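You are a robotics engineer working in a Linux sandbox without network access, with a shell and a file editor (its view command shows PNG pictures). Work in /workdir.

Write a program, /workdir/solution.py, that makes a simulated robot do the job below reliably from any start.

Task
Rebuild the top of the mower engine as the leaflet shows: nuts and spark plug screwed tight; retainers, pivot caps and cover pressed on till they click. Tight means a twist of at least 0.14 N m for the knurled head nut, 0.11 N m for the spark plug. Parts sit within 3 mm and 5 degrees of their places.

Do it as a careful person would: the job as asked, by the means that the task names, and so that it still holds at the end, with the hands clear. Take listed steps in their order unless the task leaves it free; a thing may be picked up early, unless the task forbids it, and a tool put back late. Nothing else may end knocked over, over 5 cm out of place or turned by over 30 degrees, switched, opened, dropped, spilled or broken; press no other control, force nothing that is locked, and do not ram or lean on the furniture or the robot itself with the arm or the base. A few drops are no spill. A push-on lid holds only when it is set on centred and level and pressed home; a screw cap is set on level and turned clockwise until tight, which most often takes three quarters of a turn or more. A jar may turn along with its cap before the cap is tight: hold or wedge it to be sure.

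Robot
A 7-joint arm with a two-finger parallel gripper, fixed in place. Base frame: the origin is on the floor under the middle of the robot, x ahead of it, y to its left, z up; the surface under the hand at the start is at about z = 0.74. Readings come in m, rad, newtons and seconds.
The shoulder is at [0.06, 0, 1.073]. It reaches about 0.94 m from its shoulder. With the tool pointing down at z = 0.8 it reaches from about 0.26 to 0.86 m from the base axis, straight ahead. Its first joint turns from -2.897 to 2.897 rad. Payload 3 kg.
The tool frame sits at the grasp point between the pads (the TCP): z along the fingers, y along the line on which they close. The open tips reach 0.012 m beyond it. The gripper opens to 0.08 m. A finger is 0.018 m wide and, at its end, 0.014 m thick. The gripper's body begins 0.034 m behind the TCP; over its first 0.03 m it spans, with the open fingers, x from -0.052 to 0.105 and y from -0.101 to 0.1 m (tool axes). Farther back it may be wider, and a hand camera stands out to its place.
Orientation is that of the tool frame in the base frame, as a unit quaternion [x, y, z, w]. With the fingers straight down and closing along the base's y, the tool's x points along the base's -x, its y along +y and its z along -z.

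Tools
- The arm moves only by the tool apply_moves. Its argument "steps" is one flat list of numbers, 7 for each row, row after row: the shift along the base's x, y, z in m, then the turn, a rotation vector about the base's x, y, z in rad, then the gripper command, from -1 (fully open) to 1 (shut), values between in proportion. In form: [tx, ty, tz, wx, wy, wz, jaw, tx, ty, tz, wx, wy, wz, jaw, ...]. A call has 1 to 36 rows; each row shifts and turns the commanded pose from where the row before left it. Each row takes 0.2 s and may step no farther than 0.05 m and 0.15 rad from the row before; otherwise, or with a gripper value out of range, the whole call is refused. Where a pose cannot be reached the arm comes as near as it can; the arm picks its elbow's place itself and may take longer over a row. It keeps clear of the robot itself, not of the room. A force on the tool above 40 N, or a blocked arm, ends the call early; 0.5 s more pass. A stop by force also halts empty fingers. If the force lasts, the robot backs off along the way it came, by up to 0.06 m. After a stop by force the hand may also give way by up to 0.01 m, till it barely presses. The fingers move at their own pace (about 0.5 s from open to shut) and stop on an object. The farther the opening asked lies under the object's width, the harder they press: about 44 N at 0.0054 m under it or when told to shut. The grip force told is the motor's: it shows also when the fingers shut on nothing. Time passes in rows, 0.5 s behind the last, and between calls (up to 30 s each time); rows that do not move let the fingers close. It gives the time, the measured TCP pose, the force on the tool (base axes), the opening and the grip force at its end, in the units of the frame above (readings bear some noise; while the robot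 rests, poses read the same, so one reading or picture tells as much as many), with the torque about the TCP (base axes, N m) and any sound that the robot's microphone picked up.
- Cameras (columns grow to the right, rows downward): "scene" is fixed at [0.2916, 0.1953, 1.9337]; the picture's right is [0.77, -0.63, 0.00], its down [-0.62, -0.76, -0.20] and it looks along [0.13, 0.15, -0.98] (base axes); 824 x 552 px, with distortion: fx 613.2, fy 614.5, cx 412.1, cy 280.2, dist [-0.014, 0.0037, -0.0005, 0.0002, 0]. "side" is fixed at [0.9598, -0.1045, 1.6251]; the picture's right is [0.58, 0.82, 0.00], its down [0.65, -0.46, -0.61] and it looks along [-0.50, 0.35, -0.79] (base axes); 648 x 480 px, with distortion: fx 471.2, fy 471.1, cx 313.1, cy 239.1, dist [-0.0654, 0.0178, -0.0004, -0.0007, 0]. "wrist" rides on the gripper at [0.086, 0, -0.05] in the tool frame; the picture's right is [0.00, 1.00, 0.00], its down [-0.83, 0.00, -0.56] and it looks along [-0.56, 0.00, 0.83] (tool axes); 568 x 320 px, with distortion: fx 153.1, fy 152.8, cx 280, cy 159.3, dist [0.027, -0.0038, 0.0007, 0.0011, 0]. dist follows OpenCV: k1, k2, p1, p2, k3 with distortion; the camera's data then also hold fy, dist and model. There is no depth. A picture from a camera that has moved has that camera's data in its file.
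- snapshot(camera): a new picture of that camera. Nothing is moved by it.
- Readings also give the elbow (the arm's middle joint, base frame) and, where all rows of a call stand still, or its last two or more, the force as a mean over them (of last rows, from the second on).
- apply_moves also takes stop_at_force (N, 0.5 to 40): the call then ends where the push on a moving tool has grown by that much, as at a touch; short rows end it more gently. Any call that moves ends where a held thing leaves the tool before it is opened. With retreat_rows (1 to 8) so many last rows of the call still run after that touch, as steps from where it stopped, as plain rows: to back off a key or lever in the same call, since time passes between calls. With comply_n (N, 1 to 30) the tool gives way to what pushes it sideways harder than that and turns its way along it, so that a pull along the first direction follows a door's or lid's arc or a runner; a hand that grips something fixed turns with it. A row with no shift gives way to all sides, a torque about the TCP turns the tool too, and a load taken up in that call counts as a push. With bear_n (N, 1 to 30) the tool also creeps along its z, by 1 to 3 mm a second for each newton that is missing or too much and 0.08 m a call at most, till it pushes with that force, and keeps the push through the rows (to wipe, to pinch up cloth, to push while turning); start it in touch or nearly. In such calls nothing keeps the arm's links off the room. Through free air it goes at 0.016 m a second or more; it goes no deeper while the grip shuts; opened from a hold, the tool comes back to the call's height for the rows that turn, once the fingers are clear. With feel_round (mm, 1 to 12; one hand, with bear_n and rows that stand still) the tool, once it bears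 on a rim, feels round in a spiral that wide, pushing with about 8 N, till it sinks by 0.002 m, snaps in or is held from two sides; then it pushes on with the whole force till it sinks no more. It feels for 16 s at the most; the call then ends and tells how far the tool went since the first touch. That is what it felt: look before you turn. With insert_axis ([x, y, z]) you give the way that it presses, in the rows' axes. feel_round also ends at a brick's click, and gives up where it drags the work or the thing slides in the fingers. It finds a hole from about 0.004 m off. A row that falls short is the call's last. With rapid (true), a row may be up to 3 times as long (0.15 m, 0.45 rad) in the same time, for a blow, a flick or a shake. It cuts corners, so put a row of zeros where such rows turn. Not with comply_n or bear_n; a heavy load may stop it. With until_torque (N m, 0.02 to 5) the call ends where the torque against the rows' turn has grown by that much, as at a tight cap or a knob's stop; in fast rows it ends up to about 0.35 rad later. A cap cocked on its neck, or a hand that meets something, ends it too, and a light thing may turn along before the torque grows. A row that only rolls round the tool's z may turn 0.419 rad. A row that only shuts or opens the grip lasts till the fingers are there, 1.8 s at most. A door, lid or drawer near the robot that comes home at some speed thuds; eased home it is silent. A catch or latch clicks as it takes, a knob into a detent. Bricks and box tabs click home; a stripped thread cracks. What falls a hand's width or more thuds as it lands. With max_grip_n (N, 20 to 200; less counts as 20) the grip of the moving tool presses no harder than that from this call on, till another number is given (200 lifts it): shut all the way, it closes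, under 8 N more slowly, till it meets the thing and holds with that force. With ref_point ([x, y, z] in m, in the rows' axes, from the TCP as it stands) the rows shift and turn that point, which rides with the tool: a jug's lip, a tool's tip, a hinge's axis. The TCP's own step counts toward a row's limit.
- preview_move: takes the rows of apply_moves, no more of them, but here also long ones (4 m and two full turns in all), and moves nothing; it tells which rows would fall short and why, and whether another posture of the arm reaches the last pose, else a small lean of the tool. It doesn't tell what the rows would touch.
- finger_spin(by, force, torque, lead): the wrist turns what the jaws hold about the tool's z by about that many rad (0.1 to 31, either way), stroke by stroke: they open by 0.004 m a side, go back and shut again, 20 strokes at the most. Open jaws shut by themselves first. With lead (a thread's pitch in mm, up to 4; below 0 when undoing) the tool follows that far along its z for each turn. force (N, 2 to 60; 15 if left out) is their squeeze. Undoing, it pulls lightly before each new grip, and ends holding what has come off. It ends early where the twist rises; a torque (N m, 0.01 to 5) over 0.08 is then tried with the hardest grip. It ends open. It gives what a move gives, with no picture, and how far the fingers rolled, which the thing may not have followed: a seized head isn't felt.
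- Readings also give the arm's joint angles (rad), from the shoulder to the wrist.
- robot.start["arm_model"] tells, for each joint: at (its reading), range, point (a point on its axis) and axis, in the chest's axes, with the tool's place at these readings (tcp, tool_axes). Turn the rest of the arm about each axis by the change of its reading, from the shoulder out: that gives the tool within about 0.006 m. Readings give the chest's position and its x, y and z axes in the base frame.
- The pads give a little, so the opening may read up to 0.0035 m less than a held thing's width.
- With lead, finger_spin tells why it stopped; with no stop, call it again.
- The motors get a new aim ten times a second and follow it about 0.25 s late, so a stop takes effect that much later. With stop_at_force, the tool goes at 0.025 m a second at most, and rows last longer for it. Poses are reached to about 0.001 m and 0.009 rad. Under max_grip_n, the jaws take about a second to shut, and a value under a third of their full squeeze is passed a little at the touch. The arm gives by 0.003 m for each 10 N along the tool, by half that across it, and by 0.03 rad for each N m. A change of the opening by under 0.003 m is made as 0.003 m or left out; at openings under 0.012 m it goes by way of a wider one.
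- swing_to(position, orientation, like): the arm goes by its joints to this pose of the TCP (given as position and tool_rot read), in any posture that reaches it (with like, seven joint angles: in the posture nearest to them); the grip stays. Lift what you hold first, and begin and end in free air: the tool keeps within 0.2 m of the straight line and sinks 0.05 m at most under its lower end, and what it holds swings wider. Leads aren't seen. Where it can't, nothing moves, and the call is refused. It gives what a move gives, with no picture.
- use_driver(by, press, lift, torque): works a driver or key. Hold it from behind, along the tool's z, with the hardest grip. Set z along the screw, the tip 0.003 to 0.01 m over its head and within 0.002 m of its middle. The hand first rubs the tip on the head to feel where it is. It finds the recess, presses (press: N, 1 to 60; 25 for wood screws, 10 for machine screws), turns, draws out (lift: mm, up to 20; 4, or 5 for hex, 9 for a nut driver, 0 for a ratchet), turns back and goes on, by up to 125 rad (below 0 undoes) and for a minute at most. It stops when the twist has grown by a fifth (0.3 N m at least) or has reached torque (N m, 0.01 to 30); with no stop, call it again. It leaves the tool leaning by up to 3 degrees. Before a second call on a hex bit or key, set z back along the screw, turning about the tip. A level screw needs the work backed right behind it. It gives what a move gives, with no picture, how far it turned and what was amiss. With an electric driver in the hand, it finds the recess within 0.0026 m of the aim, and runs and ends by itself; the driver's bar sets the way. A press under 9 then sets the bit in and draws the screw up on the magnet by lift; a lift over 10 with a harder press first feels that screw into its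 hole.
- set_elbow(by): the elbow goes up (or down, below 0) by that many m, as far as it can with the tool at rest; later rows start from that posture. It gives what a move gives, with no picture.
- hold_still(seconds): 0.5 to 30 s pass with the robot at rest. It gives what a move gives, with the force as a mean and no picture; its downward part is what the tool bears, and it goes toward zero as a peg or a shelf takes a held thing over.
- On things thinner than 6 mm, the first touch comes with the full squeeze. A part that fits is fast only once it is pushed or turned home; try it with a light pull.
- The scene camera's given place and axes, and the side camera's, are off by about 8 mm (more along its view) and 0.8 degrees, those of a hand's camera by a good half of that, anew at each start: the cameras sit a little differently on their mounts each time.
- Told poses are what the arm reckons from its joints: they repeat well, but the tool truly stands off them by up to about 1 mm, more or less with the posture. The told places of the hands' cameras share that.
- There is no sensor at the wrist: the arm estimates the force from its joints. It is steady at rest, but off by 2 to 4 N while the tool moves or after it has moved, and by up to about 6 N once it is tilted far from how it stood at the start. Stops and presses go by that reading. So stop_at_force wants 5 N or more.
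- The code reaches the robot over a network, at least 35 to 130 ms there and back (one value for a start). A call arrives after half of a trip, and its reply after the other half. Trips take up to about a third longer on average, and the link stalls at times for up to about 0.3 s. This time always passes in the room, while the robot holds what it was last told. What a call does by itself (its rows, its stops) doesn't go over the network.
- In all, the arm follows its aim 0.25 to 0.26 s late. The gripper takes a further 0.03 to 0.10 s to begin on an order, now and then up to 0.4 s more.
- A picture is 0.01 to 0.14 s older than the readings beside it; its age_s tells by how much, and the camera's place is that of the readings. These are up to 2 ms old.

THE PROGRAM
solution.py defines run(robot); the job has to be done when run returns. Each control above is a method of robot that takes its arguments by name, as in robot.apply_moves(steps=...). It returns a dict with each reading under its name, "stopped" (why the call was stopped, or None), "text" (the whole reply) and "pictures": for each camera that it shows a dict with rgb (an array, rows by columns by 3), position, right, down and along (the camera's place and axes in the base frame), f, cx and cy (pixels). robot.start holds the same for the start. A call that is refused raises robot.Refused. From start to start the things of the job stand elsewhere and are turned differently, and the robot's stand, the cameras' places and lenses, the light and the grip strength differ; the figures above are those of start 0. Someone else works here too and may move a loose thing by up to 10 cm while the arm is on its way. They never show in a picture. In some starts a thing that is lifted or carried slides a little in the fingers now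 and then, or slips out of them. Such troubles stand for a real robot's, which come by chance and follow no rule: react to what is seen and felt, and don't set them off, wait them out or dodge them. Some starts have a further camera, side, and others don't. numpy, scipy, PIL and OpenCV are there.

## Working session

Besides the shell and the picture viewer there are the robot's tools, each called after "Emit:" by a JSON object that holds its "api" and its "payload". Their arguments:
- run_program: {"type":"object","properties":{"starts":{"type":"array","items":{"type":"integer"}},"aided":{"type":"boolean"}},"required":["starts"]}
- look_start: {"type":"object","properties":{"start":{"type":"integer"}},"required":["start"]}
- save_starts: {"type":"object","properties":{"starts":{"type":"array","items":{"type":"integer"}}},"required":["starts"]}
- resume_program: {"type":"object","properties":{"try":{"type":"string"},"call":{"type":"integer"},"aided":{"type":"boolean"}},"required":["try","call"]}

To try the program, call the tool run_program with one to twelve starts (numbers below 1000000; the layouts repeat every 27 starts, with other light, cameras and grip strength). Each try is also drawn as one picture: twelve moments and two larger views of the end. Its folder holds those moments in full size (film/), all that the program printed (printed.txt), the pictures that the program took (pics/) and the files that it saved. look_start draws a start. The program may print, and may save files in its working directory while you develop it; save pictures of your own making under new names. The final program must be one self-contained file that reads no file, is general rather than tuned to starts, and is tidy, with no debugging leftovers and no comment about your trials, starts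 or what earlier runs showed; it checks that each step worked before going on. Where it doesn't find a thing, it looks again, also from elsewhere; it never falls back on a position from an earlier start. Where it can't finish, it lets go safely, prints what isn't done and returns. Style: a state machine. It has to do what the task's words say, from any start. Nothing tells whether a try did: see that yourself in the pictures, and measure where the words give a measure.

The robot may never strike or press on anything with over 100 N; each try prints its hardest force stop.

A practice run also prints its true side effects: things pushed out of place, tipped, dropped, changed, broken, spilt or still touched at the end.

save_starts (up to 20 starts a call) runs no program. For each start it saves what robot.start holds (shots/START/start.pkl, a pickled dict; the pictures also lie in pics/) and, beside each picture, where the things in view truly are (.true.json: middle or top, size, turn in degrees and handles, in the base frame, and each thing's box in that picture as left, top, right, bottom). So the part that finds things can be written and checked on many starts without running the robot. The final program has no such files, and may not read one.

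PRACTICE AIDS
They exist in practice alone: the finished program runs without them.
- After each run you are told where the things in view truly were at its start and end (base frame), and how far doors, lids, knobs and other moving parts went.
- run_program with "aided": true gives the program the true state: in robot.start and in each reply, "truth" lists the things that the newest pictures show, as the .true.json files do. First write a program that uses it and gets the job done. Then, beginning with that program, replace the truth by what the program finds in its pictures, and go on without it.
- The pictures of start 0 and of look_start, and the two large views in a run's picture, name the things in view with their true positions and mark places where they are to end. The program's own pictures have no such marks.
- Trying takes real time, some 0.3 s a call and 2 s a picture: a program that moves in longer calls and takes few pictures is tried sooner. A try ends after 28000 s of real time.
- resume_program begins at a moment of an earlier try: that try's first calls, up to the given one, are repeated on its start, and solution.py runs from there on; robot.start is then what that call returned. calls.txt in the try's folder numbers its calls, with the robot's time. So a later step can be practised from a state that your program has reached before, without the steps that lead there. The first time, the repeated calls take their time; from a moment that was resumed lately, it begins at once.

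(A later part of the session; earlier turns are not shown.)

```bash
cd /workdir; wc -l src/*; cat src/i_bench.py src/j_skills.py src/k_job.py
```

```text
   116 src/a_base.py
   153 src/b_kin.py
   160 src/c_view.py
   187 src/d_fit.py
   186 src/e_parts.py
   169 src/f_find.py
   137 src/g_arm.py
   240 src/h_plan.py
   350 src/i_bench.py
   244 src/ik_gasket.py
   395 src/j_skills.py
   194 src/k_job.py
  2531 total
# ------------------------------------------------------------------------------------------------
# The bench: what stands where, and how the arm gets about, looks, picks up and puts down
# ------------------------------------------------------------------------------------------------

# Places on the table, in the engine's frame, from above which it is looked over.
SURVEYS = ([(0, 170), (190, 130), (380, 20), (220, -100), (-150, -120), (-380, 0), (-200, 110)],
           [(-110, 180), (110, 190), (320, 170), (450, -90), (160, 0), (30, -170), (-170, -10),
            (-330, -120), (-400, 140)])
ROD_SLOTS = (0, 55)


class Bench:
    way_back = (); scenes = ()  # DEVONLY
    def __init__(self, robot):
        self.arm = Arm(robot)
        self.chain = self.arm.chain
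        self.level, self.deck, self.table = TABLE_GUESS, None, None
        self.fixed, self.loose, self.mounted = [], [], []
        self.kept_free = []             # (centres, radii) of balls within which nothing is put down
        self.load = self.grasp = None   # the thing in the hand, in the tool's frame, and its grasp
        self.care = 6.0
        self.way_back = []              # the poses through which the hand last came down

    @property
    def things(self):
        return self.fixed + self.loose + self.mounted

    @property
    def planner(self):
        return Planner(self.chain, self.level, self.things, self.care)

    @property
    def knows_all(self):
        return all(len(self.all_of(kind)) == kind.count for kind in (ROD, *LOOSE))

    def all_of(self, kind):
        return [thing for thing in self.things if thing.kind.proper is kind]

    def above(self, goal):
        """How far (mm) the tool is above a pose."""
        return (self.arm.pose.p[2] - goal.p[2]) / MM

    def sweep(self, path, gap):
        """(centres, radii) of balls that cover the hand and the arm along a path, and some more."""
        balls = hand_balls(gap, 6)
        centres, radii = self.chain.arm_balls(self.chain.solve(path, 0.0)[0])
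        return [(np.array([pose.points(balls[:, :3]) for pose in path]), balls[:, 3] + 4), (centres, radii + 14)]

    def in_the_way(self, solids):
        return any(room(solids, centres, radii).min() < 0 for centres, radii in self.kept_free)

    # Getting about

    def rise(self):
        """Goes up to where the arm can swing freely, if need be by feeling back the way it came."""
        arm = self.arm
        for pose in [arm.aim, *self.way_back]:
            if pose is not arm.aim and arm.touch(pose, 12, 0):
                break
            spot = self.planner.way_up(arm.pose, arm.joints, arm.gap, self.load)
            if spot:
                arm.glide(*spot.way)
            if spot or pose in self.way_back[-1:]:
                self.way_back = []
                return
        raise Trouble("there is no free way up")

    def swing(self, top, joints, splits=2):
        """Swings to a pose above everything; in stages if the robot finds no way at one go."""
        arm = self.arm
        if arm.swing(top, joints):
            return
        note("swing refused", a=arm.joints, b=joints)
        if not splits:
            raise Trouble("the arm finds no way to swing")
        middle = (arm.joints + joints)[None] / 2
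        p, R, _, _ = self.chain.forward(middle)
        height = max(p[0, 2], top.p[2], arm.pose.p[2]) + 40 * MM
        stage = Pose(np.r_[self.chain.shoulder[:2], height] + 0.6 * heading(self.chain.azimuth(p[0])),
                     pointing(bearing(R[0])))
        self.swing(stage, self.chain.solve([stage], 0.0)[0][0], splits - 1)
        self.swing(top, joints, splits - 1)

    def get_clear(self):
        """Backs the hand out after a trouble; returns the load, as last held, if that is lost."""
        arm, lost = self.arm, None
        if self.load and (arm.dropped or arm.gap < self.grasp.width / 3):
            lost = Thing(self.load.kind, arm.pose @ self.load.pose)
            self.load = self.grasp = None
        if not self.load and (arm.reply["grip_force"] > 3 or arm.opening < arm.gap - 2):
            arm.grip(arm.gap + 8)
        back = UP if self.load else -arm.pose.R[:, 2]
        arm.touch(arm.pose.shifted(45 * MM * back), 20, 0)
        return lost

    def travel(self, spot, opening=None):
        arm, way = self.arm, [spot.pose]
        opening = arm.opening if opening is None else opening
        end = None
        if apart(arm.pose.p, spot.pose.p) < 150:
            end = self.planner.passes(arm.pose, arm.joints, way, max(arm.gap, opening), (), self.load, 10)
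        if end is None or abs(end - spot.joints).max() > 0.25:
            self.rise()
            self.swing(spot.way[-1], spot.top_joints)
            way = spot.way[-2::-1] + way
        arm.opening, self.way_back = opening, [spot.pose, *spot.way]
        arm.glide(*way)

    def view_from(self, poses):
        """A picture from the first of the tool poses that can be reached, or None."""
        spot = self.planner.first(poses, self.arm.gap, self.load)
        if spot is None:
            return None
        self.travel(spot)
        return self.arm.look()

    def view_of(self, target, distance, pitch=-34, yaws=(0, 180)):
        """A picture of a point from above, or from nearer to the robot if that is out of reach."""
        azimuth = self.chain.azimuth(target)
        return self.view_from([self.arm.viewpoint(target - back * MM * heading(azimuth), azimuth + yaw * DEG,
                                                  pitch * DEG, distance)
                               for back in range(0, 300, 30) for yaw in yaws])

    # Looking

    def locate_block(self):
        """Finds the block, and by its known shape how the camera sits on the hand."""
        arm, deck = self.arm, None
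        ahead = self.chain.azimuth(arm.pose.p)
        for aside in (0, -50, 50, -100, 100):
            target = np.r_[self.chain.shoulder[:2], self.level] + 0.52 * heading(ahead + aside * DEG)
            view = self.view_of(target, 520, -30)
            deck = view and find_deck(view, self.level)
            if deck:
                break
        if not deck:
            raise Trouble("the engine block is not in sight")
        self.fixed = [Thing(BLOCK, deck)]
        azimuth = self.chain.azimuth(deck.p)
        views = [self.view_from([arm.viewpoint(deck(0, 10), azimuth + yaw * DEG, (pitch + more) * DEG, distance)
                                 for more in (0, 10, 20)])
                 for yaw, pitch, distance in ((0, -30, 230), (-90, 0, 190), (180, -10, 190), (90, 0, 190), (0, 0, 165))]
        views = [view for view in views if view]
        deck = max((fit(views, deck_drawing, deck.moved(yaw=yaw * DEG), FLAT_ANY_HEIGHT, WIDE_SEARCH, calibrate=True)
                    for yaw in range(0, 360, 90)), key=lambda found: found.match).pose
        deck = self.calibrate(views, deck, FLAT_ANY_HEIGHT)
        tool = Pose(deck(0, 0, 12), pointing(deck.yaw + np.pi))
        spot = self.planner.first([tool.raised(40), tool.spun(np.pi).raised(40)], arm.SHUT)
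        if spot is None:
            raise Trouble("the engine block is out of reach")
        self.travel(spot, arm.SHUT)
        arm.settle(spot.pose.raised(-33), 15)
        if not arm.touch(spot.pose.raised(-48), 5):
            raise Trouble("the fingers did not find the engine block")
        note("deck touch", above=self.above(tool), z=arm.pose.p[2] * 1e3 - 12)
        self.deck = self.calibrate(views, deck.raised(self.above(tool)), FLAT)
        self.level = self.deck(z=-DECK)[2]
        arm.glide(spot.pose)

    def calibrate(self, views, deck, freedom):
        """Fits the deck and the camera's offset on its mount to the views; returns the deck."""
        for reaches in [WIDE_SEARCH] * 3 + [(2, 1.5)]:
            found = fit(views, deck_drawing, deck, freedom, reaches, calibrate=True)
            deck = found.pose
            for view in views:
                view.mount = found.mount
        note("calibrate", match=found.match, mount=found.mount * 1e3, z=deck.p[2] * 1e3)
        if len(views) < 3 or found.match < 0.73:
            raise Trouble("the engine block could not be measured")
        self.arm.mount, self.fixed = found.mount, [Thing(BLOCK, deck)]
        return deck

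    def survey(self):
        """Finds all that is still to be mounted; looks from other places if something is missing."""
        wanted = {kind: kind.count - sum(thing.kind is kind for thing in self.mounted) for kind in LOOSE}
        wanted = {kind: count for kind, count in wanted.items() if count}
        views = []
        for places in SURVEYS:
            views += [self.view_of(self.deck(x, y, -DECK), 410) for x, y in places]
            views = [view for view in views if view]
            if not self.all_of(LEAFLET):
                self.table = Table(views, self.deck, self.chain.shoulder)
                self.fixed += filter(None, [find_leaflet(self.table, self.deck)])
            self.fixed = [thing for thing in self.fixed if thing.kind is not HOLDER]
            stands = self.all_of(STAND) if GASKET in wanted else []
            known = [thing for thing in self.fixed + self.mounted if thing not in stands]
            found = find_things(views, {HOLDER: 1, **wanted}, known, self.table, self.deck.p, 720)
            self.fixed += [thing for thing in found if thing.kind is HOLDER]
            self.loose = [thing for thing in found if thing.kind is not HOLDER]
            taken = sum(thing.kind is ROD for thing in self.mounted)
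            for holder in self.all_of(HOLDER):
                rods = [Thing(ROD, holder.pose.moved(x, 0, 5)) for x in ROD_SLOTS]
                rods.sort(key=lambda rod: -fit(nearest_views(views, rod.pose(z=80), [], 3), ROD.drawing,
                                               rod.pose, ROUND, (3, 2, 1.5)).match)
                self.loose += rods[:ROD.count - taken]
            if not self.all_of(STAND):
                self.fixed += [Thing(STAND, gasket.pose) for gasket in self.all_of(GASKET)]
            if self.all_of(LEAFLET) and self.knows_all:
                return

    def view_near(self, thing):
        """A picture from where the hand is, without the other things."""
        others = [other for other in self.loose if other is not thing and other.kind is not ROD]
        return self.arm.look().without(solids_of(others))

    def sight(self, thing):
        """Measures a loose thing from where the hand is; False if it is not where it was."""
        view = self.view_near(thing)
        if thing.kind is ROD:
            found, share = pinpoint_rod(view, thing.pose), 1.0
        else:
            found = pinpoint([view], thing)
            share = colour_share(view, Thing(thing.kind, found.pose))
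        note("sight", thing.kind.name, match=found.match, seen=found.seen, share=share, moved=apart(found.pose.p, thing.pose.p))
        topples = any(kind.proper is thing.kind.proper for kind in FALLEN)
        if found.match < (0.65 if share < 0.35 else 0.56 if topples else 0.45):
            return False
        thing.pose = found.pose
        return True

    def search(self, thing):
        """Looks from higher up for a thing that has been moved, and from close by how it lies."""
        view, proper = thing.kind is not ROD and self.view_of(thing.patch.p, 290), thing.kind.proper
        stands = self.all_of(STAND) if proper is GASKET else []
        known = [other for other in self.things if other not in (thing, *stands)]
        found = view and find_things([view], {proper: 1}, known, self.table, thing.patch.p, 220)
        if not found:
            self.loose.remove(thing)
            raise Trouble(f"the {proper.name} is not where it was")
        note("search", thing.kind.name, moved=apart(found[0].pose.p, thing.pose.p))
        thing.kind, thing.pose = proper, found[0].pose
        if any(kind.proper is proper for kind in FALLEN):
            views = [self.view_of(thing.patch(z=8), 140, -5, yaws)
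                     for yaws in ((0, 180, 30, -30, 150, -150), (90, -90, 60, -60, 120, -120))]
            others = solids_of(other for other in known if other in self.loose and other.kind is not ROD)
            if any(views):
                thing.kind, thing.pose = recognise([one.without(others) for one in views if one], thing)

    # Picking up and putting down

    def plan_pick(self, thing, choice, usable=None, planner=None):
        """(grasp, spot above it) for the best of the grasps that can be made and used, or None."""
        planner = planner or self.planner
        for grasp, joints in planner.grasps(thing, choice):
            if usable is None or usable(grasp):
                spot = planner.approach(thing, grasp, joints, Thing(thing.kind, grasp.held.inverse()))
                if spot:
                    return grasp, spot
        return None

    def pick(self, thing, choice, usable=None):
        """Picks the thing up with one of the grasps; False if none of them can be made."""
        arm, kind, name = self.arm, thing.kind, thing.kind.name
        for _ in range(5):
            if thing.kind is not kind:
                raise Trouble(f"the {name} does not lie as it did")
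            plan = self.plan_pick(thing, choice, usable)
            if plan is None:
                return False
            grasp, spot = plan
            planned = thing.pose @ grasp.tool
            self.travel(spot, grasp.opening)
            if not self.sight(thing):
                self.search(thing)
                continue
            tool = thing.pose @ grasp.tool
            spare, _ = self.planner.rate([tool], grasp.opening, (thing,), seed=arm.joints)
            if apart(tool.p, planned.p) < 7 and abs(wrap(bearing(tool.R) - bearing(planned.R))) < 0.2 and spare[0] > -1:
                break
        else:
            raise Trouble(f"the {name} keeps moving")
        back = spot.pose.p - planned.p
        arm.settle(tool.shifted(0.6 * back))
        if arm.touch(tool, 8, 7):
            if self.above(tool) > 3:
                raise Trouble(f"the fingers met something on their way to the {name}")
            tool = tool.raised(self.above(tool) + 1)
        arm.settle(tool)
        miss = (thing.pose @ grasp.tool).local(arm.pose.p) * [1, 0, 1]
        arm.grip(arm.SHUT)
        note("grip", name, gap=arm.gap, force=arm.reply["grip_force"], miss=miss, cost=grasp.cost)
        if not -3.5 < arm.gap - grasp.width < 3:
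            raise Trouble(f"the fingers did not close on the {name} as they should")
        self.loose.remove(thing)
        self.hold(thing.kind, grasp, grasp.held.inverse().shifted(-miss * MM))
        arm.glide(tool.shifted(back), step=15)
        if thing.kind is ROD:
< truncated lines 302-639 >
... np.linspace(0, 1, 4)])
            arm.follow([arm.aim.raised(1)])
            if self.is_fast():
                return
            arm.follow([start.raised(2).spun(-share * step.sweep * DEG, axis) for share in np.linspace(1, 0, 4)])
            arm.touch(start.raised(-4), 5)
        raise Trouble(f"the {step.kind.name}'s thread does not catch")

    def screw(self, start, sweep, opening, turns, most):
        """Turns a part clockwise, hold after hold, by most turns at the most; True once it is tight.

        The torque reading is noisy, so it counts only when the part has had about the turns that
        its thread takes, and only if it passes TIGHT in several strokes.
        """
        arm, stalls = self.arm, []
        self.come_down_on(start, opening)
        for _ in range(int(most * 2 * np.pi / sweep)):
            arm.grip(arm.SHUT)
            start = arm.centred(start)
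            held = arm.gap > 8
            arm.send(arm.rolls(start, -sweep, arm.SHUT), until_torque=TIGHT)
            if not held or arm.gap < 8 or (arm.stopped and not arm.stalled):
                raise Trouble("the fingers lost their hold while screwing")
            start = arm.centred(start)
            gone = wrap(bearing(start.R) - bearing(arm.pose.R) - sweep / 2) + sweep / 2
            stalls.append(arm.stalled and (2 if gone < 45 * DEG else 1))
            self.turned += sweep / (2 * np.pi)
            note("stall", len(stalls), turned=self.turned, gone=gone / DEG, gap=arm.gap, twist=arm.twist) if arm.stalled else None
            arm.grip(opening)
            if (self.turned > turns and sum(stalls[-4:]) >= 7
                    or self.turned > turns + 1.5 and np.count_nonzero(stalls[-5:]) >= 3):
                return True
            if not arm.send([(start.spun(-gone), opening)] + arm.rolls(start.spun(-gone), gone, opening)):
                raise Trouble("the fingers met something while screwing")
            arm.learn()
        return False

    def come_down_on(self, tool, opening):
        """Brings the open fingers round a part on the engine."""
        arm = self.arm
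        if np.linalg.norm(arm.pose.p - tool.p) > 16 * MM:
            spot = self.planner.first([tool.raised(55)], opening)
            if spot is None:
                raise Trouble("a part on the engine cannot be reached from above")
            self.travel(spot, opening)
        arm.opening = opening
        arm.settle(tool.raised(max(self.above(tool), 0)))
        if self.above(tool) > 2 and arm.touch(tool, 8, 30):
            raise Trouble("the fingers met something on their way down to the engine")
        arm.settle(tool)

    def mount_nut(self, step):
        goal = self.line_up(step)
        if not 4 < self.lower(goal, 13, 5) < 15:
            raise Trouble("the nut does not meet its stud")
        self.start_thread(step, goal)
        self.let_go(step.opening)
        self.mounted.append(Thing(NUT, Pose(self.deck(*step.place), turn(UP, bearing(goal.R)))))

    def fasten_nut(self, step, nut):
        start = Pose(nut.pose(z=25), pointing(nut.pose.yaw))
        if not self.screw(start, step.sweep * DEG, step.opening, NUT_TURNS, 11):
            raise Trouble("the nut does not come tight")
        self.arm.glide(self.arm.aim.raised(50), step=12)

    def mount_plug(self, step):
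        arm = self.arm
        goal = self.line_up(step)
        if self.lower(goal, 20, 5) > 8:
            self.feel_in(goal, 8, insert_axis=[0.0, 0.0, -1.0])
        if self.above(goal) > 8:
            raise Trouble("the spark plug does not go into its hole")
        self.start_thread(step, goal)
        self.leave(step)

    def fasten_plug(self, step, plug):
        """Runs the plug down by its insulator and tightens it by its hexagon, between the valves."""
        planner, sweep = self.planner, 80 * DEG
        tops = [Pose(plug.pose(z=106), pointing(self.base(step).yaw + yaw * DEG)) for yaw in (130, 310)]
        spot = planner.first(tops, 30, suits=lambda top, joints: planner.passes(
            top, joints, [top.raised(-69), top.raised(-69).spun(-sweep)], 30, self.mounted) is not None)
        if spot is None:
            raise Trouble("the spark plug cannot be reached from above")
        self.travel(spot, 22)
        self.measure_head(self.arm.look())
        plug.pose = self.base(step).moved(*step.place)
        self.screw(Pose(plug.pose(z=51), spot.pose.R), sweep, 20, PLUG_TURNS, 2.7 - self.turned)
        if not self.screw(Pose(plug.pose(z=37), spot.pose.R), sweep, 29, PLUG_TURNS, 5.5):
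            raise Trouble("the spark plug does not come tight")
        self.arm.glide(self.arm.aim.raised(60), step=12)

    def mount(self, step):
        skills = {GASKET: self.mount_gasket, HEAD: self.mount_head, NUT: self.mount_nut, PLUG: self.mount_plug,
                  SPRING: self.mount_spring, ROD: self.mount_rod, ROCKER: self.mount_rocker}
        skills.get(step.kind, self.mount_push_fit)(step)

    def fasten(self, step):
        skills = {NUT: self.fasten_nut, PLUG: self.fasten_plug, RETAINER: self.fasten_push_fit,
                  CAP: self.fasten_push_fit, COVER: self.fasten_push_fit}
        if step.kind in skills and not self.fast:
            skills[step.kind](step, self.mounted[-1])
        self.fast = True

    def inspect(self, step):
        """Looks, from several sides if need be, whether the last part is at its place."""
        thing, arm = self.mounted[-1], self.arm
        drawing = rod_top_drawing if step.kind is ROD else step.kind.drawing
        target = thing.pose(z=ROD_LENGTH * (step.kind is ROD))
        for yaw in (90, 270, 0, 180) if step.kind in (GASKET, HEAD) or not self.fast else (None, 90, 270, 0):
            view = arm.look() if yaw is None else self.view_from(
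                [arm.viewpoint(target, self.deck.yaw + (yaw + more) * DEG, 0, 175) for more in (0, -30, 30)])
            for height in () if view is None else (0,) if self.fast else (0, 3, 6, 9):
                found = fit([view], drawing, thing.pose.raised(height), ROUND if step.kind.round else FLAT, (4, 3, 2, 1.5))
                note("inspect", step.kind.name, yaw, height, match=found.match, seen=found.seen, at=thing.pose.local(found.pose.p), turn=wrap(found.pose.yaw - thing.pose.yaw) / DEG, share=colour_share(view, thing))
                if found.match > 0.55 and apart(found.pose.p, thing.pose.p) < 3.5:
                    if step.kind is HEAD:
                        self.measure_head(view)
                    return True
        return False


# ------------------------------------------------------------------------------------------------
# The job
# ------------------------------------------------------------------------------------------------

class State(Enum):
    LOCATE = auto()     # find the block and calibrate the camera
    SURVEY = auto()     # find the loose parts
    PREPARE = auto()    # move parts that are in the way now or would be out of reach later
    FETCH = auto()      # take the part for the next step
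    MOUNT = auto()      # put it in its place
    FASTEN = auto()     # screw it tight
    CHECK = auto()      # look whether it sits as it should
    RECOVER = auto()    # get clear after a step that did not work
    FINISH = auto()     # let go, get clear and tell what is not done
    DONE = auto()


class Job(Fitter):
    detours = 0  # DEVONLY
    PATIENCE = 9        # troubles that are borne within one step

    def __init__(self, robot):
        super().__init__(robot)
        self.steps = list(STEPS)
        self.troubles = self.detours = 0
        self.state = State.LOCATE

    def run(self):
        while self.state is not State.DONE:
            checkpoint(self)
            try:
                self.state = getattr(self, "on_" + self.state.name.lower())()
            except (Trouble, ValueError, LookupError) as trouble:
                print(f"Trouble: {trouble}.")
                note("TROUBLE", trouble, "" if isinstance(trouble, Trouble) else __import__("traceback").format_exc()[-900:])
                self.troubles += 1
                self.state = State.RECOVER if self.troubles <= self.PATIENCE else State.FINISH

    def on_locate(self):
        self.locate_block()
        return State.SURVEY

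    def on_survey(self):
        self.survey()
        return State.PREPARE

    def on_prepare(self):
        if self.steps[0].kind is GASKET:
            self.make_room_for_gasket()
        elif self.steps[0].kind is HEAD:
            self.return_stand()
            self.kept_free = []
            self.clear_corners()
        return State.FETCH

    def on_fetch(self):
        step = self.steps[0]
        parts = [thing for thing in self.loose if thing.kind.proper is step.kind]
        if not parts:
            raise Trouble(f"no {step.kind.name} is in sight")
        if step.kind is GASKET:
            self.take_gasket(parts[0])
            return State.MOUNT
        for part in parts:
            if part.kind is step.kind and self.pick(part, mounting_grasps(step.kind), self.usable(step)):
                return State.MOUNT
        self.detours += 1
        if self.detours > self.PATIENCE:
            raise Trouble(f"there is no way to take the {step.kind.name} to its place")
        if not (parts[0].kind.righted and self.tip_up(parts[0])):
            self.relocate(parts[0])
        return State.FETCH

    def on_mount(self):
        self.mount(self.steps[0])
        return State.FASTEN

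    def on_fasten(self):
        self.fasten(self.steps[0])
        return State.CHECK

    def on_check(self):
        step = self.steps[0]
        if not self.inspect(step):
            self.mounted.pop()
            self.fast = False
            raise Trouble(f"the {step.kind.name} is not in its place")
        if not self.fast:
            return State.FASTEN
        self.steps.pop(0)
        self.troubles, self.detours, self.fast = 0, 0, False
        return State.PREPARE if self.steps else State.FINISH

    def on_recover(self):
        step, self.care = self.steps[0], 6.0
        lost = self.get_clear()
        if self.deck is None:
            return State.LOCATE
        if lost and apart(lost.pose.p, self.base(step)(*step.place)) < 10:
            self.mounted.append(Thing(lost.kind, Pose(self.base(step)(*step.place), lost.pose.level().R)))
        elif lost:
            lost.pose = Pose.flat(*lost.patch.p[:2], self.level, lost.patch.yaw) @ lost.kind.rest
            self.loose.append(lost)
            self.search(lost)
        elif self.load:
            again = self.load.kind is step.kind and self.troubles % 3 and self.usable(step)(self.grasp)
            if again or self.load.kind is GASKET:
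                return State.MOUNT
            self.set_aside()
        if len(self.mounted) + len(self.steps) > len(STEPS):
            return State.CHECK
        return State.PREPARE if self.knows_all and self.troubles % 3 else State.SURVEY

    def on_finish(self):
        arm = self.arm
        with suppress(Trouble):
            if self.steps and self.get_clear() is None and self.load:
                self.put_down(lambda there: True)
        with suppress(Trouble):
            if self.load:
                arm.touch(arm.aim.raised((self.level - arm.aim.p[2]) / MM), 6, 0)
                self.let_go(arm.gap + 12)
            self.rise()
        print("Not done: " + ", ".join(step.kind.name for step in self.steps) + "."
              if self.steps else "The engine's top is rebuilt.")
        return State.DONE

    def make_room_for_gasket(self):
        """Clears what would be in the way of the scoop, and brings the stand within reach."""
        (gasket,), (stand,) = self.all_of(GASKET), self.all_of(STAND)
        self.slants = [slant for slant in SLANTS if self.plan_mount(STEPS[0], scooped(slant), 1.5)]
        way, hold, slant = self.plan_scoop(stand)
        self.kept_free = self.scoop_room(stand, way, hold, slant)
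        for thing in [thing for thing in self.loose if thing is not gasket and self.in_the_way(thing.solids)]:
            self.relocate(thing)
        if way:
            if not self.measure_gasket(gasket, stand):
                raise Trouble("the gasket has been moved")
            way[0] = stand.pose
            self.stand_moves.append((way, hold))
            self.slide_stand(way, hold)
            gasket.pose = stand.pose.moved(y=20)

    def clear_corners(self):
        """Moves the parts that could not be reached any more once the head is on."""
        ahead = [Thing(HEAD, self.deck.raised(HEAD_TOP)), Thing(PLUG, self.deck.moved(0, PLUG_Y, HEAD_TOP - 12))]
        planner = Planner(self.chain, self.level, self.fixed + ahead)
        for thing in [thing for thing in self.loose if thing.kind not in (HEAD, ROD)]:
            if not self.plan_pick(thing, plain_grasps(thing.kind), planner=planner):
                self.relocate(thing)

    def relocate(self, thing, waiting=()):
        """Moves a thing to a place from which it can be mounted, and first what is in its way."""
        note("relocate", thing.kind.name, at=self.deck.local(thing.pose.p))
        if not self.pick(thing, plain_grasps(thing.kind)):
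            self.search(thing)
            for self.care in (6.0, 2.5):
                if self.pick_cornered(thing, waiting):
                    break
            else:
                raise Trouble(f"the {thing.kind.name} cannot be reached")
        self.rise()
        self.care = 6.0
        self.set_aside()

    def pick_cornered(self, thing, waiting):
        """Picks a thing up by any hold, after moving the loose things that keep the hand from it."""
        choice = plain_grasps(thing.kind)
        if self.pick(thing, choice + self.planner.makeshift_grasps(thing)):
            return True
        others = [other for other in self.loose if other.kind is not ROD and other not in (thing, *waiting)]
        planner = Planner(self.chain, self.level, [one for one in self.things if one not in others], self.care)
        choice += planner.makeshift_grasps(thing)
        plan = self.plan_pick(thing, choice, planner=planner)
        if plan is None:
            return False
        grasp, spot = plan
        kept_free, care = self.kept_free, self.care
        self.kept_free = kept_free + self.sweep(between(spot.pose, thing.pose @ grasp.tool, 12, 0.1), grasp.opening)
        for other in [other for other in others if self.in_the_way(other.solids)]:
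            self.relocate(other, (thing, *waiting))
        self.kept_free, self.care = kept_free, care
        return self.pick(thing, choice)

    def set_aside(self):
        """Puts the load down at a place from which it can be mounted."""
        kind = self.load.kind
        step = next(step for step in self.steps if step.kind is kind.proper)
        holds = tipping_grasps(kind) if kind.righted else list(filter(self.usable(step), mounting_grasps(kind)))
        self.put_down(lambda there: not holds or self.plan_pick(there, holds))


def run(robot):
    Job(robot).run()
```

```bash
cd /workdir; sed -n 296,350p src/i_bench.py; cat src/ik_gasket.py
```

```text
        self.load.kind = kind.righted
        self.rise()
        thing = self.put_down(lambda there: True)
        self.search(thing)
        if thing.kind is kind:
            raise Trouble(f"the {kind.name} has fallen back")
        return True

    def hold(self, kind, grasp, pose):
        self.load, self.grasp = Thing(kind, pose), grasp

    def let_go(self, opening):
        """Opens the fingers; returns the thing that they held, as it now stands."""
        thing = Thing(self.load.kind, self.arm.pose @ self.load.pose)
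        self.load = self.grasp = None
        self.arm.grip(opening)
        return thing

    def free_places(self, kind):
        """Poses on the table with room all round for the kind, the best first."""
        points = self.table.sheet.points[::5, ::5].reshape(-1, 3)
        size, radius = max(kind.half), self.chain.radius(points)
        points = points[(self.table.margin(points) > 45 + size) & (radius > 0.36) & (radius < 0.76)]
        solids = solids_of(self.things)
        low, high = (room(solids, (points + height * MM * UP)[:, None], np.zeros(1), enough)
                     for height, enough in ((5, size + 55.0), (90, 130.0)))
        merit = (low + high / 2 - 200 * np.maximum(abs(self.chain.radius(points) - 0.56) - 0.1, 0)
                 - 10 * np.linalg.norm(points - self.arm.pose.p, axis=1))
        best = (points[k] for k in np.argsort(-merit) if low[k] > size + 20
                and not self.in_the_way([Solid(Pose(points[k]), *upright(1.5 * size + 10, 0, 2 * size + 15))]))
        for point in itertools.islice(best, 0, 60, 3):
            yield [Pose.flat(*point, self.chain.azimuth(point) + yaw * DEG) @ kind.rest for yaw in range(0, 360, 30)]

    def put_down(self, handy):
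        """Sets the load down on the table at a place from which it is handy to take again."""
        arm, kind, held = self.arm, self.load.kind, self.load.pose.inverse()
        grasp = replace(self.grasp, tool=held, held=held)
        for poses in self.free_places(kind):
            planner = self.planner
            spare, joints = planner.rate([pose @ held for pose in poses], grasp.opening, swivel=0.0)
            for k in np.argsort(abs(joints[:, 4:]).sum(1)):
                thing = Thing(kind, poses[k])
                spot = spare[k] >= 0 and handy(thing) and planner.approach(thing, grasp, joints[k], self.load)
                if spot:
                    self.travel(spot)
                    tool = thing.pose @ held
                    arm.settle(tool.raised(16))
                    arm.touch(tool.raised(-1), 5, 8)
                    self.let_go(grasp.opening)
                    self.loose.append(thing)
                    arm.glide(arm.aim.shifted(spot.pose.p - tool.p), step=15)
                    return thing
        raise Trouble(f"there is no room to put the {kind.name} down")


# ------------------------------------------------------------------------------------------------
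# Taking the gasket. It is wider than the jaws and lies on two rails, so it is tipped up with one
# finger, its far edge caught behind the far rail, until it can be pinched by its faces.
# ------------------------------------------------------------------------------------------------

SCOOP = 52 * DEG        # how steeply the fingers point down when they scoop
SLANTS = np.array([0, 15]) * DEG
CLEAR = -34.5           # the shift on its stand at which the gasket can be tipped up
RAIL_GAP = 56.0         # of the fingers when they come at a rail, one of them pushing the gasket


def scooping(stand, lean, slant, gap=80.0):
    """The tool that has the gasket's near edge on its lower pad when the gasket leans this much.

    slant swings the wrist toward the robot.
    """
    R = (stand.R @ turn([np.sin(lean), 0, np.cos(lean)], slant) @ turn([0, 1, 0], SCOOP - 90 * DEG)
         @ pointing(90 * DEG))
    edge = stand(30 - 119 * np.cos(lean), 10 - 8 * np.sign(slant), 119 * np.sin(lean) - 8.3)
    pad = [9 * np.sign(slant), -np.sign(R[2, 1]) * gap / 2, 0]
    return Pose(edge - R @ pad * MM, R)


def scoop_path(stand, slant):
    """The way of the open hand down beside the gasket, under its edge and up."""
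    path = [scooping(stand, lean * DEG, slant) for lean in (6.7, *range(8, 54, 2))]
    beside = path[0].shifted(stand.R @ [-22, 0, 1.6] * MM)
    return [beside.raised(45), beside] + path


def scooped(slant):
    """The gasket as it comes to lie in the hand."""
    leaning = at(30, 0, -8.3, turn([0, 1, 0], SCOOP)) @ at(-59, 0, 0.75)
    return Thing(GASKET, scooping(at(), SCOOP, slant, 0).inverse() @ leaning)


def slide_path(way, hold):
    """The way of the hand down before the stand, onto a rail's end and on with the stand."""
    before = way[0].moved(y=-28) @ hold
    return [before.raised(50), before] + [pose @ hold for pose in way]


class Scooper(Bench):
    def __init__(self, robot):
        super().__init__(robot)
        self.slants = SLANTS    # those from which the gasket can be mounted
        self.scenes = [self.arm.overview()]     # pictures of the room's camera
        self.stand_moves = []   # (way, hold) for each time that the stand has been slid

    def start_of(self, path, gap, planner=None):
        """The Spot from which the hand can run along a path at the gasket's stand, or None."""
        planner = planner or self.planner
        but = self.all_of(GASKET) + self.all_of(STAND)
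        return planner.first(path[:1], gap, suits=lambda pose, joints: joints[3] > 0.85 and planner.passes(
            pose, joints, path[1:], gap, but) is not None)

    def plan_scoop(self, stand):
        """(way, hold, slant): how to slide the stand, if at all, so that the scoop can be made."""
        planner = Planner(self.chain, self.level, self.fixed)
        solids = solids_of(thing for thing in self.fixed if thing is not stand)
        for slant in self.slants:
            if self.start_of(scoop_path(stand.pose, slant), 80, planner):
                return [], None, slant
        for slant, angle, pull, aside in itertools.product(self.slants, range(0, 100, 20), (50, 90), (0, 30, -30)):
            there = stand.pose.moved(aside, -pull)
            way = [stand.pose] + [there.spun(a * DEG, there(0, 10)) for a in range(0, angle + 1, 10)]
            rim = np.array([pose.points(slab(-60, 60, -40, 91, -10, 0, 10)) for pose in way[1:]])
            if room(solids, rim, np.zeros(1)).min() < 8 or not self.start_of(scoop_path(way[-1], slant), 80, planner):
                continue
            for x, pitch in itertools.product((-35, 35), (0, 12)):
                hold = at(x, -38, -11.3, pointing(90 * DEG, pitch * DEG)) @ at(z=-12)
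                if self.start_of(slide_path(way, hold), RAIL_GAP, planner):
                    return way, hold, slant
        raise Trouble("the gasket cannot be scooped up")

    def scoop_room(self, stand, way, hold, slant):
        """(centres, radii) of balls that cover what the hand, the arm and the gasket will sweep."""
        sweeps = self.sweep(scoop_path((way or [stand.pose])[-1], slant), 80)
        if way:
            rim = lattice(np.linspace(-55, 55, 5), np.linspace(-45, 85, 6), (-8,), 12)
            sweeps += [(np.array([pose.points(rim[:, :3]) for pose in way]), rim[:, 3]),
                       *self.sweep(slide_path(way, hold), RAIL_GAP)]
        return sweeps

    def slide_stand(self, way, hold):
        """Takes the stand by the near end of a rail and slides it over the table."""
        arm, (stand,) = self.arm, self.all_of(STAND)
        path = slide_path(way, hold)
        spot = self.start_of(path, RAIL_GAP)
        if spot is None:
            raise Trouble("there is no room to slide the gasket's stand")
        self.travel(spot, RAIL_GAP)
        arm.settle(path[1].raised(16))
        if arm.touch(path[1], 8, 5) or arm.touch(way[0].moved(y=2) @ hold, 10):
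            raise Trouble("the fingers met something on their way to the gasket's stand")
        arm.glide(path[2])
        arm.grip(arm.SHUT)
        note("rail", gap=arm.gap)
        if not 6 < arm.gap < 13:
            raise Trouble("the fingers did not close on the stand's rail")
        if not arm.follow(path[3:], 8):
            raise Trouble("the gasket's stand met something")
        stand.pose = way[-1]
        arm.grip(24)
        arm.glide(way[-1].moved(y=-5) @ hold, way[-1].moved(y=-5, z=50) @ hold, step=15)

    def return_stand(self):
        while self.stand_moves:
            way, hold = self.stand_moves.pop()
            self.slide_stand(way[::-1], at(y=10) @ hold)

    def measure_gasket(self, gasket, stand):
        """Looks how the gasket lies on its stand, and where that stands."""
        azimuth = self.chain.azimuth(stand.pose.p)
        view = self.view_from(
            [Pose(stand.pose(-15, 10, 85), pointing(stand.pose.yaw + 90 * DEG))]
            + [Pose(stand.pose(-15, 10, 95) - back * MM * heading(azimuth), pointing(azimuth)) for back in (0, 30, 60)])
        if view is None:
            raise Trouble("the gasket is out of reach")
        if stand.pose is gasket.pose:
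            seen = self.sight(gasket)
            if not seen:
                self.search(gasket)
            stand.pose = gasket.pose
            return seen
        for thing, freedom in ((gasket, FREE), (stand, FLAT)):
            level = Pose.flat(*thing.pose.p[:2], stand.pose.p[2], thing.pose.yaw)
            poses = [level.moved(x, y, 0, yaw * DEG) for x in np.arange(-21, 22, 1.5)
                     for y in np.arange(-12, 13, 2) for yaw in range(-9, 10, 3)]
            rows = thing.kind.drawing(thing.pose.local(view.camera.p))
            found = fit([view], thing.kind.drawing, poses[np.argmax(contrast(view, poses, rows, thing.kind.colour))], freedom)
            note("measure", thing.kind.name, match=found.match, seen=found.seen, at=thing.pose.local(found.pose.p), turn=rotvec(thing.pose.R.T @ found.pose.R) / DEG)
            if found.match > 0.5:
                thing.pose = found.pose
            elif thing is gasket:
                self.search(gasket)
                return False
            view = view.without(gasket.solids)
            view.paint(view.open, gasket.pose.points(ring(0, 0, 0, 31.5)), 1.0)
        return True

    def shift_gasket(self, gasket, stand):
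        """Works the gasket along its stand till its far edge is just clear of the far rail."""
        for _ in range(8):
            if self.measure_gasket(gasket, stand):
                left = np.array([CLEAR, 0, 0]) - stand.pose.local(gasket.pose.p) * [1, 1, 0]
                note("offset", left=left, yaw=wrap(gasket.pose.yaw - stand.pose.yaw) / DEG)
                if abs(left[0]) < 3.5 and abs(left[1]) < 7:
                    return
                if left[0] < 3.5 or not self.push_gasket(gasket, stand, left):
                    self.drag_gasket(gasket, stand, left)
        raise Trouble("the gasket does not slide on its stand")

    def drag_gasket(self, gasket, stand, left):
        """Strokes the gasket with the finger tips; it follows them part of the way."""
        arm, stroke = self.arm, stand.pose.R @ (1.2 * left * min(1, 42 / np.linalg.norm(left))) * MM
        for yaw in (90, 60, 120, 30, 150, 0, 180):
            end = Pose(stand.pose(-30, 10, 12), pointing(stand.pose.yaw + yaw * DEG))
            start = end.shifted(-stroke)
            spot = self.start_of([start.raised(30), start, end], arm.SHUT)
            if spot:
                break
        else:
            raise Trouble("the gasket is out of reach")
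        self.travel(spot, arm.SHUT)
        arm.settle(start.raised(9))
        if not arm.touch(start.raised(-4), 5):
            raise Trouble("the fingers did not find the gasket")
        note("gasket touch", above=self.above(end))
        arm.follow([arm.aim.raised(-0.8), end.raised(self.above(end) - 0.8)], 3)
        gasket.pose = gasket.pose.shifted(0.7 * stroke)
        arm.glide(arm.aim.raised(15))

    def push_gasket(self, gasket, stand, left):
        """Pushes the gasket back by its near edge with the side of a finger, if that can be reached."""
        arm = self.arm
        end = Pose(stand.pose(CLEAR - 60 - 14.5, 10 - left[1], -2), pointing(stand.pose.yaw + 90 * DEG))
        start = end.shifted(stand.pose.R @ [-left[0] - 8, 0, 0] * MM)
        spot = self.start_of([start.raised(40), start, end], arm.SHUT)
        if spot is None:
            return False
        self.travel(spot, arm.SHUT)
        arm.settle(start.raised(8))
        if arm.touch(start, 6):
            end = end.raised(self.above(end) + 0.5)
        arm.glide(end, step=4)
        gasket.pose = gasket.pose.shifted(stand.pose.R @ [left[0], 0, 0] * MM)
        arm.glide(arm.aim.shifted(stand.pose.R @ [-5, 0, 0] * MM), start.raised(40))
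        return True

    def take_gasket(self, gasket):
        arm, (stand,) = self.arm, self.all_of(STAND)
        self.shift_gasket(gasket, stand)
        middle = stand.pose.moved(0, stand.pose.local(gasket.pose.p)[1])
        for slant in self.slants:
            path = scoop_path(middle, slant)
            spot = self.start_of(path, 80)
            if spot:
                break
        else:
            raise Trouble("there is no room to scoop the gasket up")
        self.travel(spot, 80)
        arm.settle(path[1], 10)
        if arm.touch(path[2], 7) or not arm.send([(pose, 80.0) for pose in path[3:] + path[-1:]]):
            raise Trouble("the finger did not get under the gasket")
        view = arm.look()
        found = max((fit([view], gasket_drawing, middle @ at(x, 0, -8.3, turn([0, 1, 0], lean * DEG)) @ at(-60, 0, 1.5),
                         FREE, (5, 4, 3, 2, 1.5, 1.5)) for x, lean in ((30, 53), (33, 52), (36, 51), (39, 49), (42, 48), (46, 47))),
                    key=lambda found: found.match)
        seen = arm.pose.inverse() @ found.pose
        note("leaning", slant=slant / DEG, match=found.match, seen=found.seen, edge=seen(-60, 10) / MM, turn=rotvec(middle.R.T @ found.pose.R) / DEG, foot=middle.local(found.pose(60, 10)))
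        if found.match < 0.5:
            arm.send([(pose, 80.0) for pose in path[:0:-1]])
            raise Trouble("the gasket did not tip up")
        inward = unit(seen.R[:, 0] * [1, 0, 1])
        deeper = np.clip(seen(-60, 10) @ inward + 1 * MM, 0, 14 * MM) * inward
        arm.send([(scooping(middle, SCOOP, slant, gap) @ Pose(deeper), gap) for gap in range(72, 0, -8)])
        arm.grip(arm.SHUT)
        note("pinch", gap=arm.gap)
        if arm.gap < 0.15:
            raise Trouble("the fingers did not close on the gasket")
        straighten = turn(np.cross(seen.R[:, 2], [0, np.sign(seen.R[1, 2]), 0]), 1)
        pose = Pose(seen(-60, 10) * [1, 0, 1] - deeper, straighten @ seen.R).moved(60, -10, 0.75)
        note("held", tcp=pose.local(np.zeros(3)))
        self.loose.remove(gasket)
        self.hold(GASKET, Grasp(pose.inverse(), pose.inverse(), 1.5, 10), pose)
        arm.glide(arm.aim.raised(40), step=10)
        self.scenes = [*self.scenes, arm.overview()]

    def measure_held_gasket(self):
        """The hand's camera sees the held gasket edge on, so the room's camera measures it."""
        view, hand = self.arm.overview(), self.arm.pose
        aimed = max((aim_at_deck(scene, self.deck) for scene in self.scenes), key=lambda found: found.match)
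        view.mount, pose = aimed.mount, hand @ self.load.pose
        poses = [pose.moved(x, y).spun(angle * DEG, hand.p) for x in np.arange(-4.5, 10, 1.5)
                 for y in np.arange(-4.5, 5, 1.5) for angle in range(-12, 13)]
        rows = gasket_drawing(pose.local(view.camera.p))
        found = fit([view], gasket_drawing, poses[np.argmax(contrast(view, poses, rows, GASKET.colour))],
                    (0.003, 0.003, 0.0003, 0, 0, 0.03), (2, 1.5, 1.5))
        note("held gasket", aimed=aimed.match, match=found.match, at=pose.local(found.pose.p), turn=wrap(found.pose.yaw - pose.yaw) / DEG, steep=unit(view.camera.p - pose.p)[2])
        if aimed.match > 0.65 and found.match > 0.65 and unit(view.camera.p - pose.p)[2] > 0.45:
            self.load.pose = hand.inverse() @ found.pose
```

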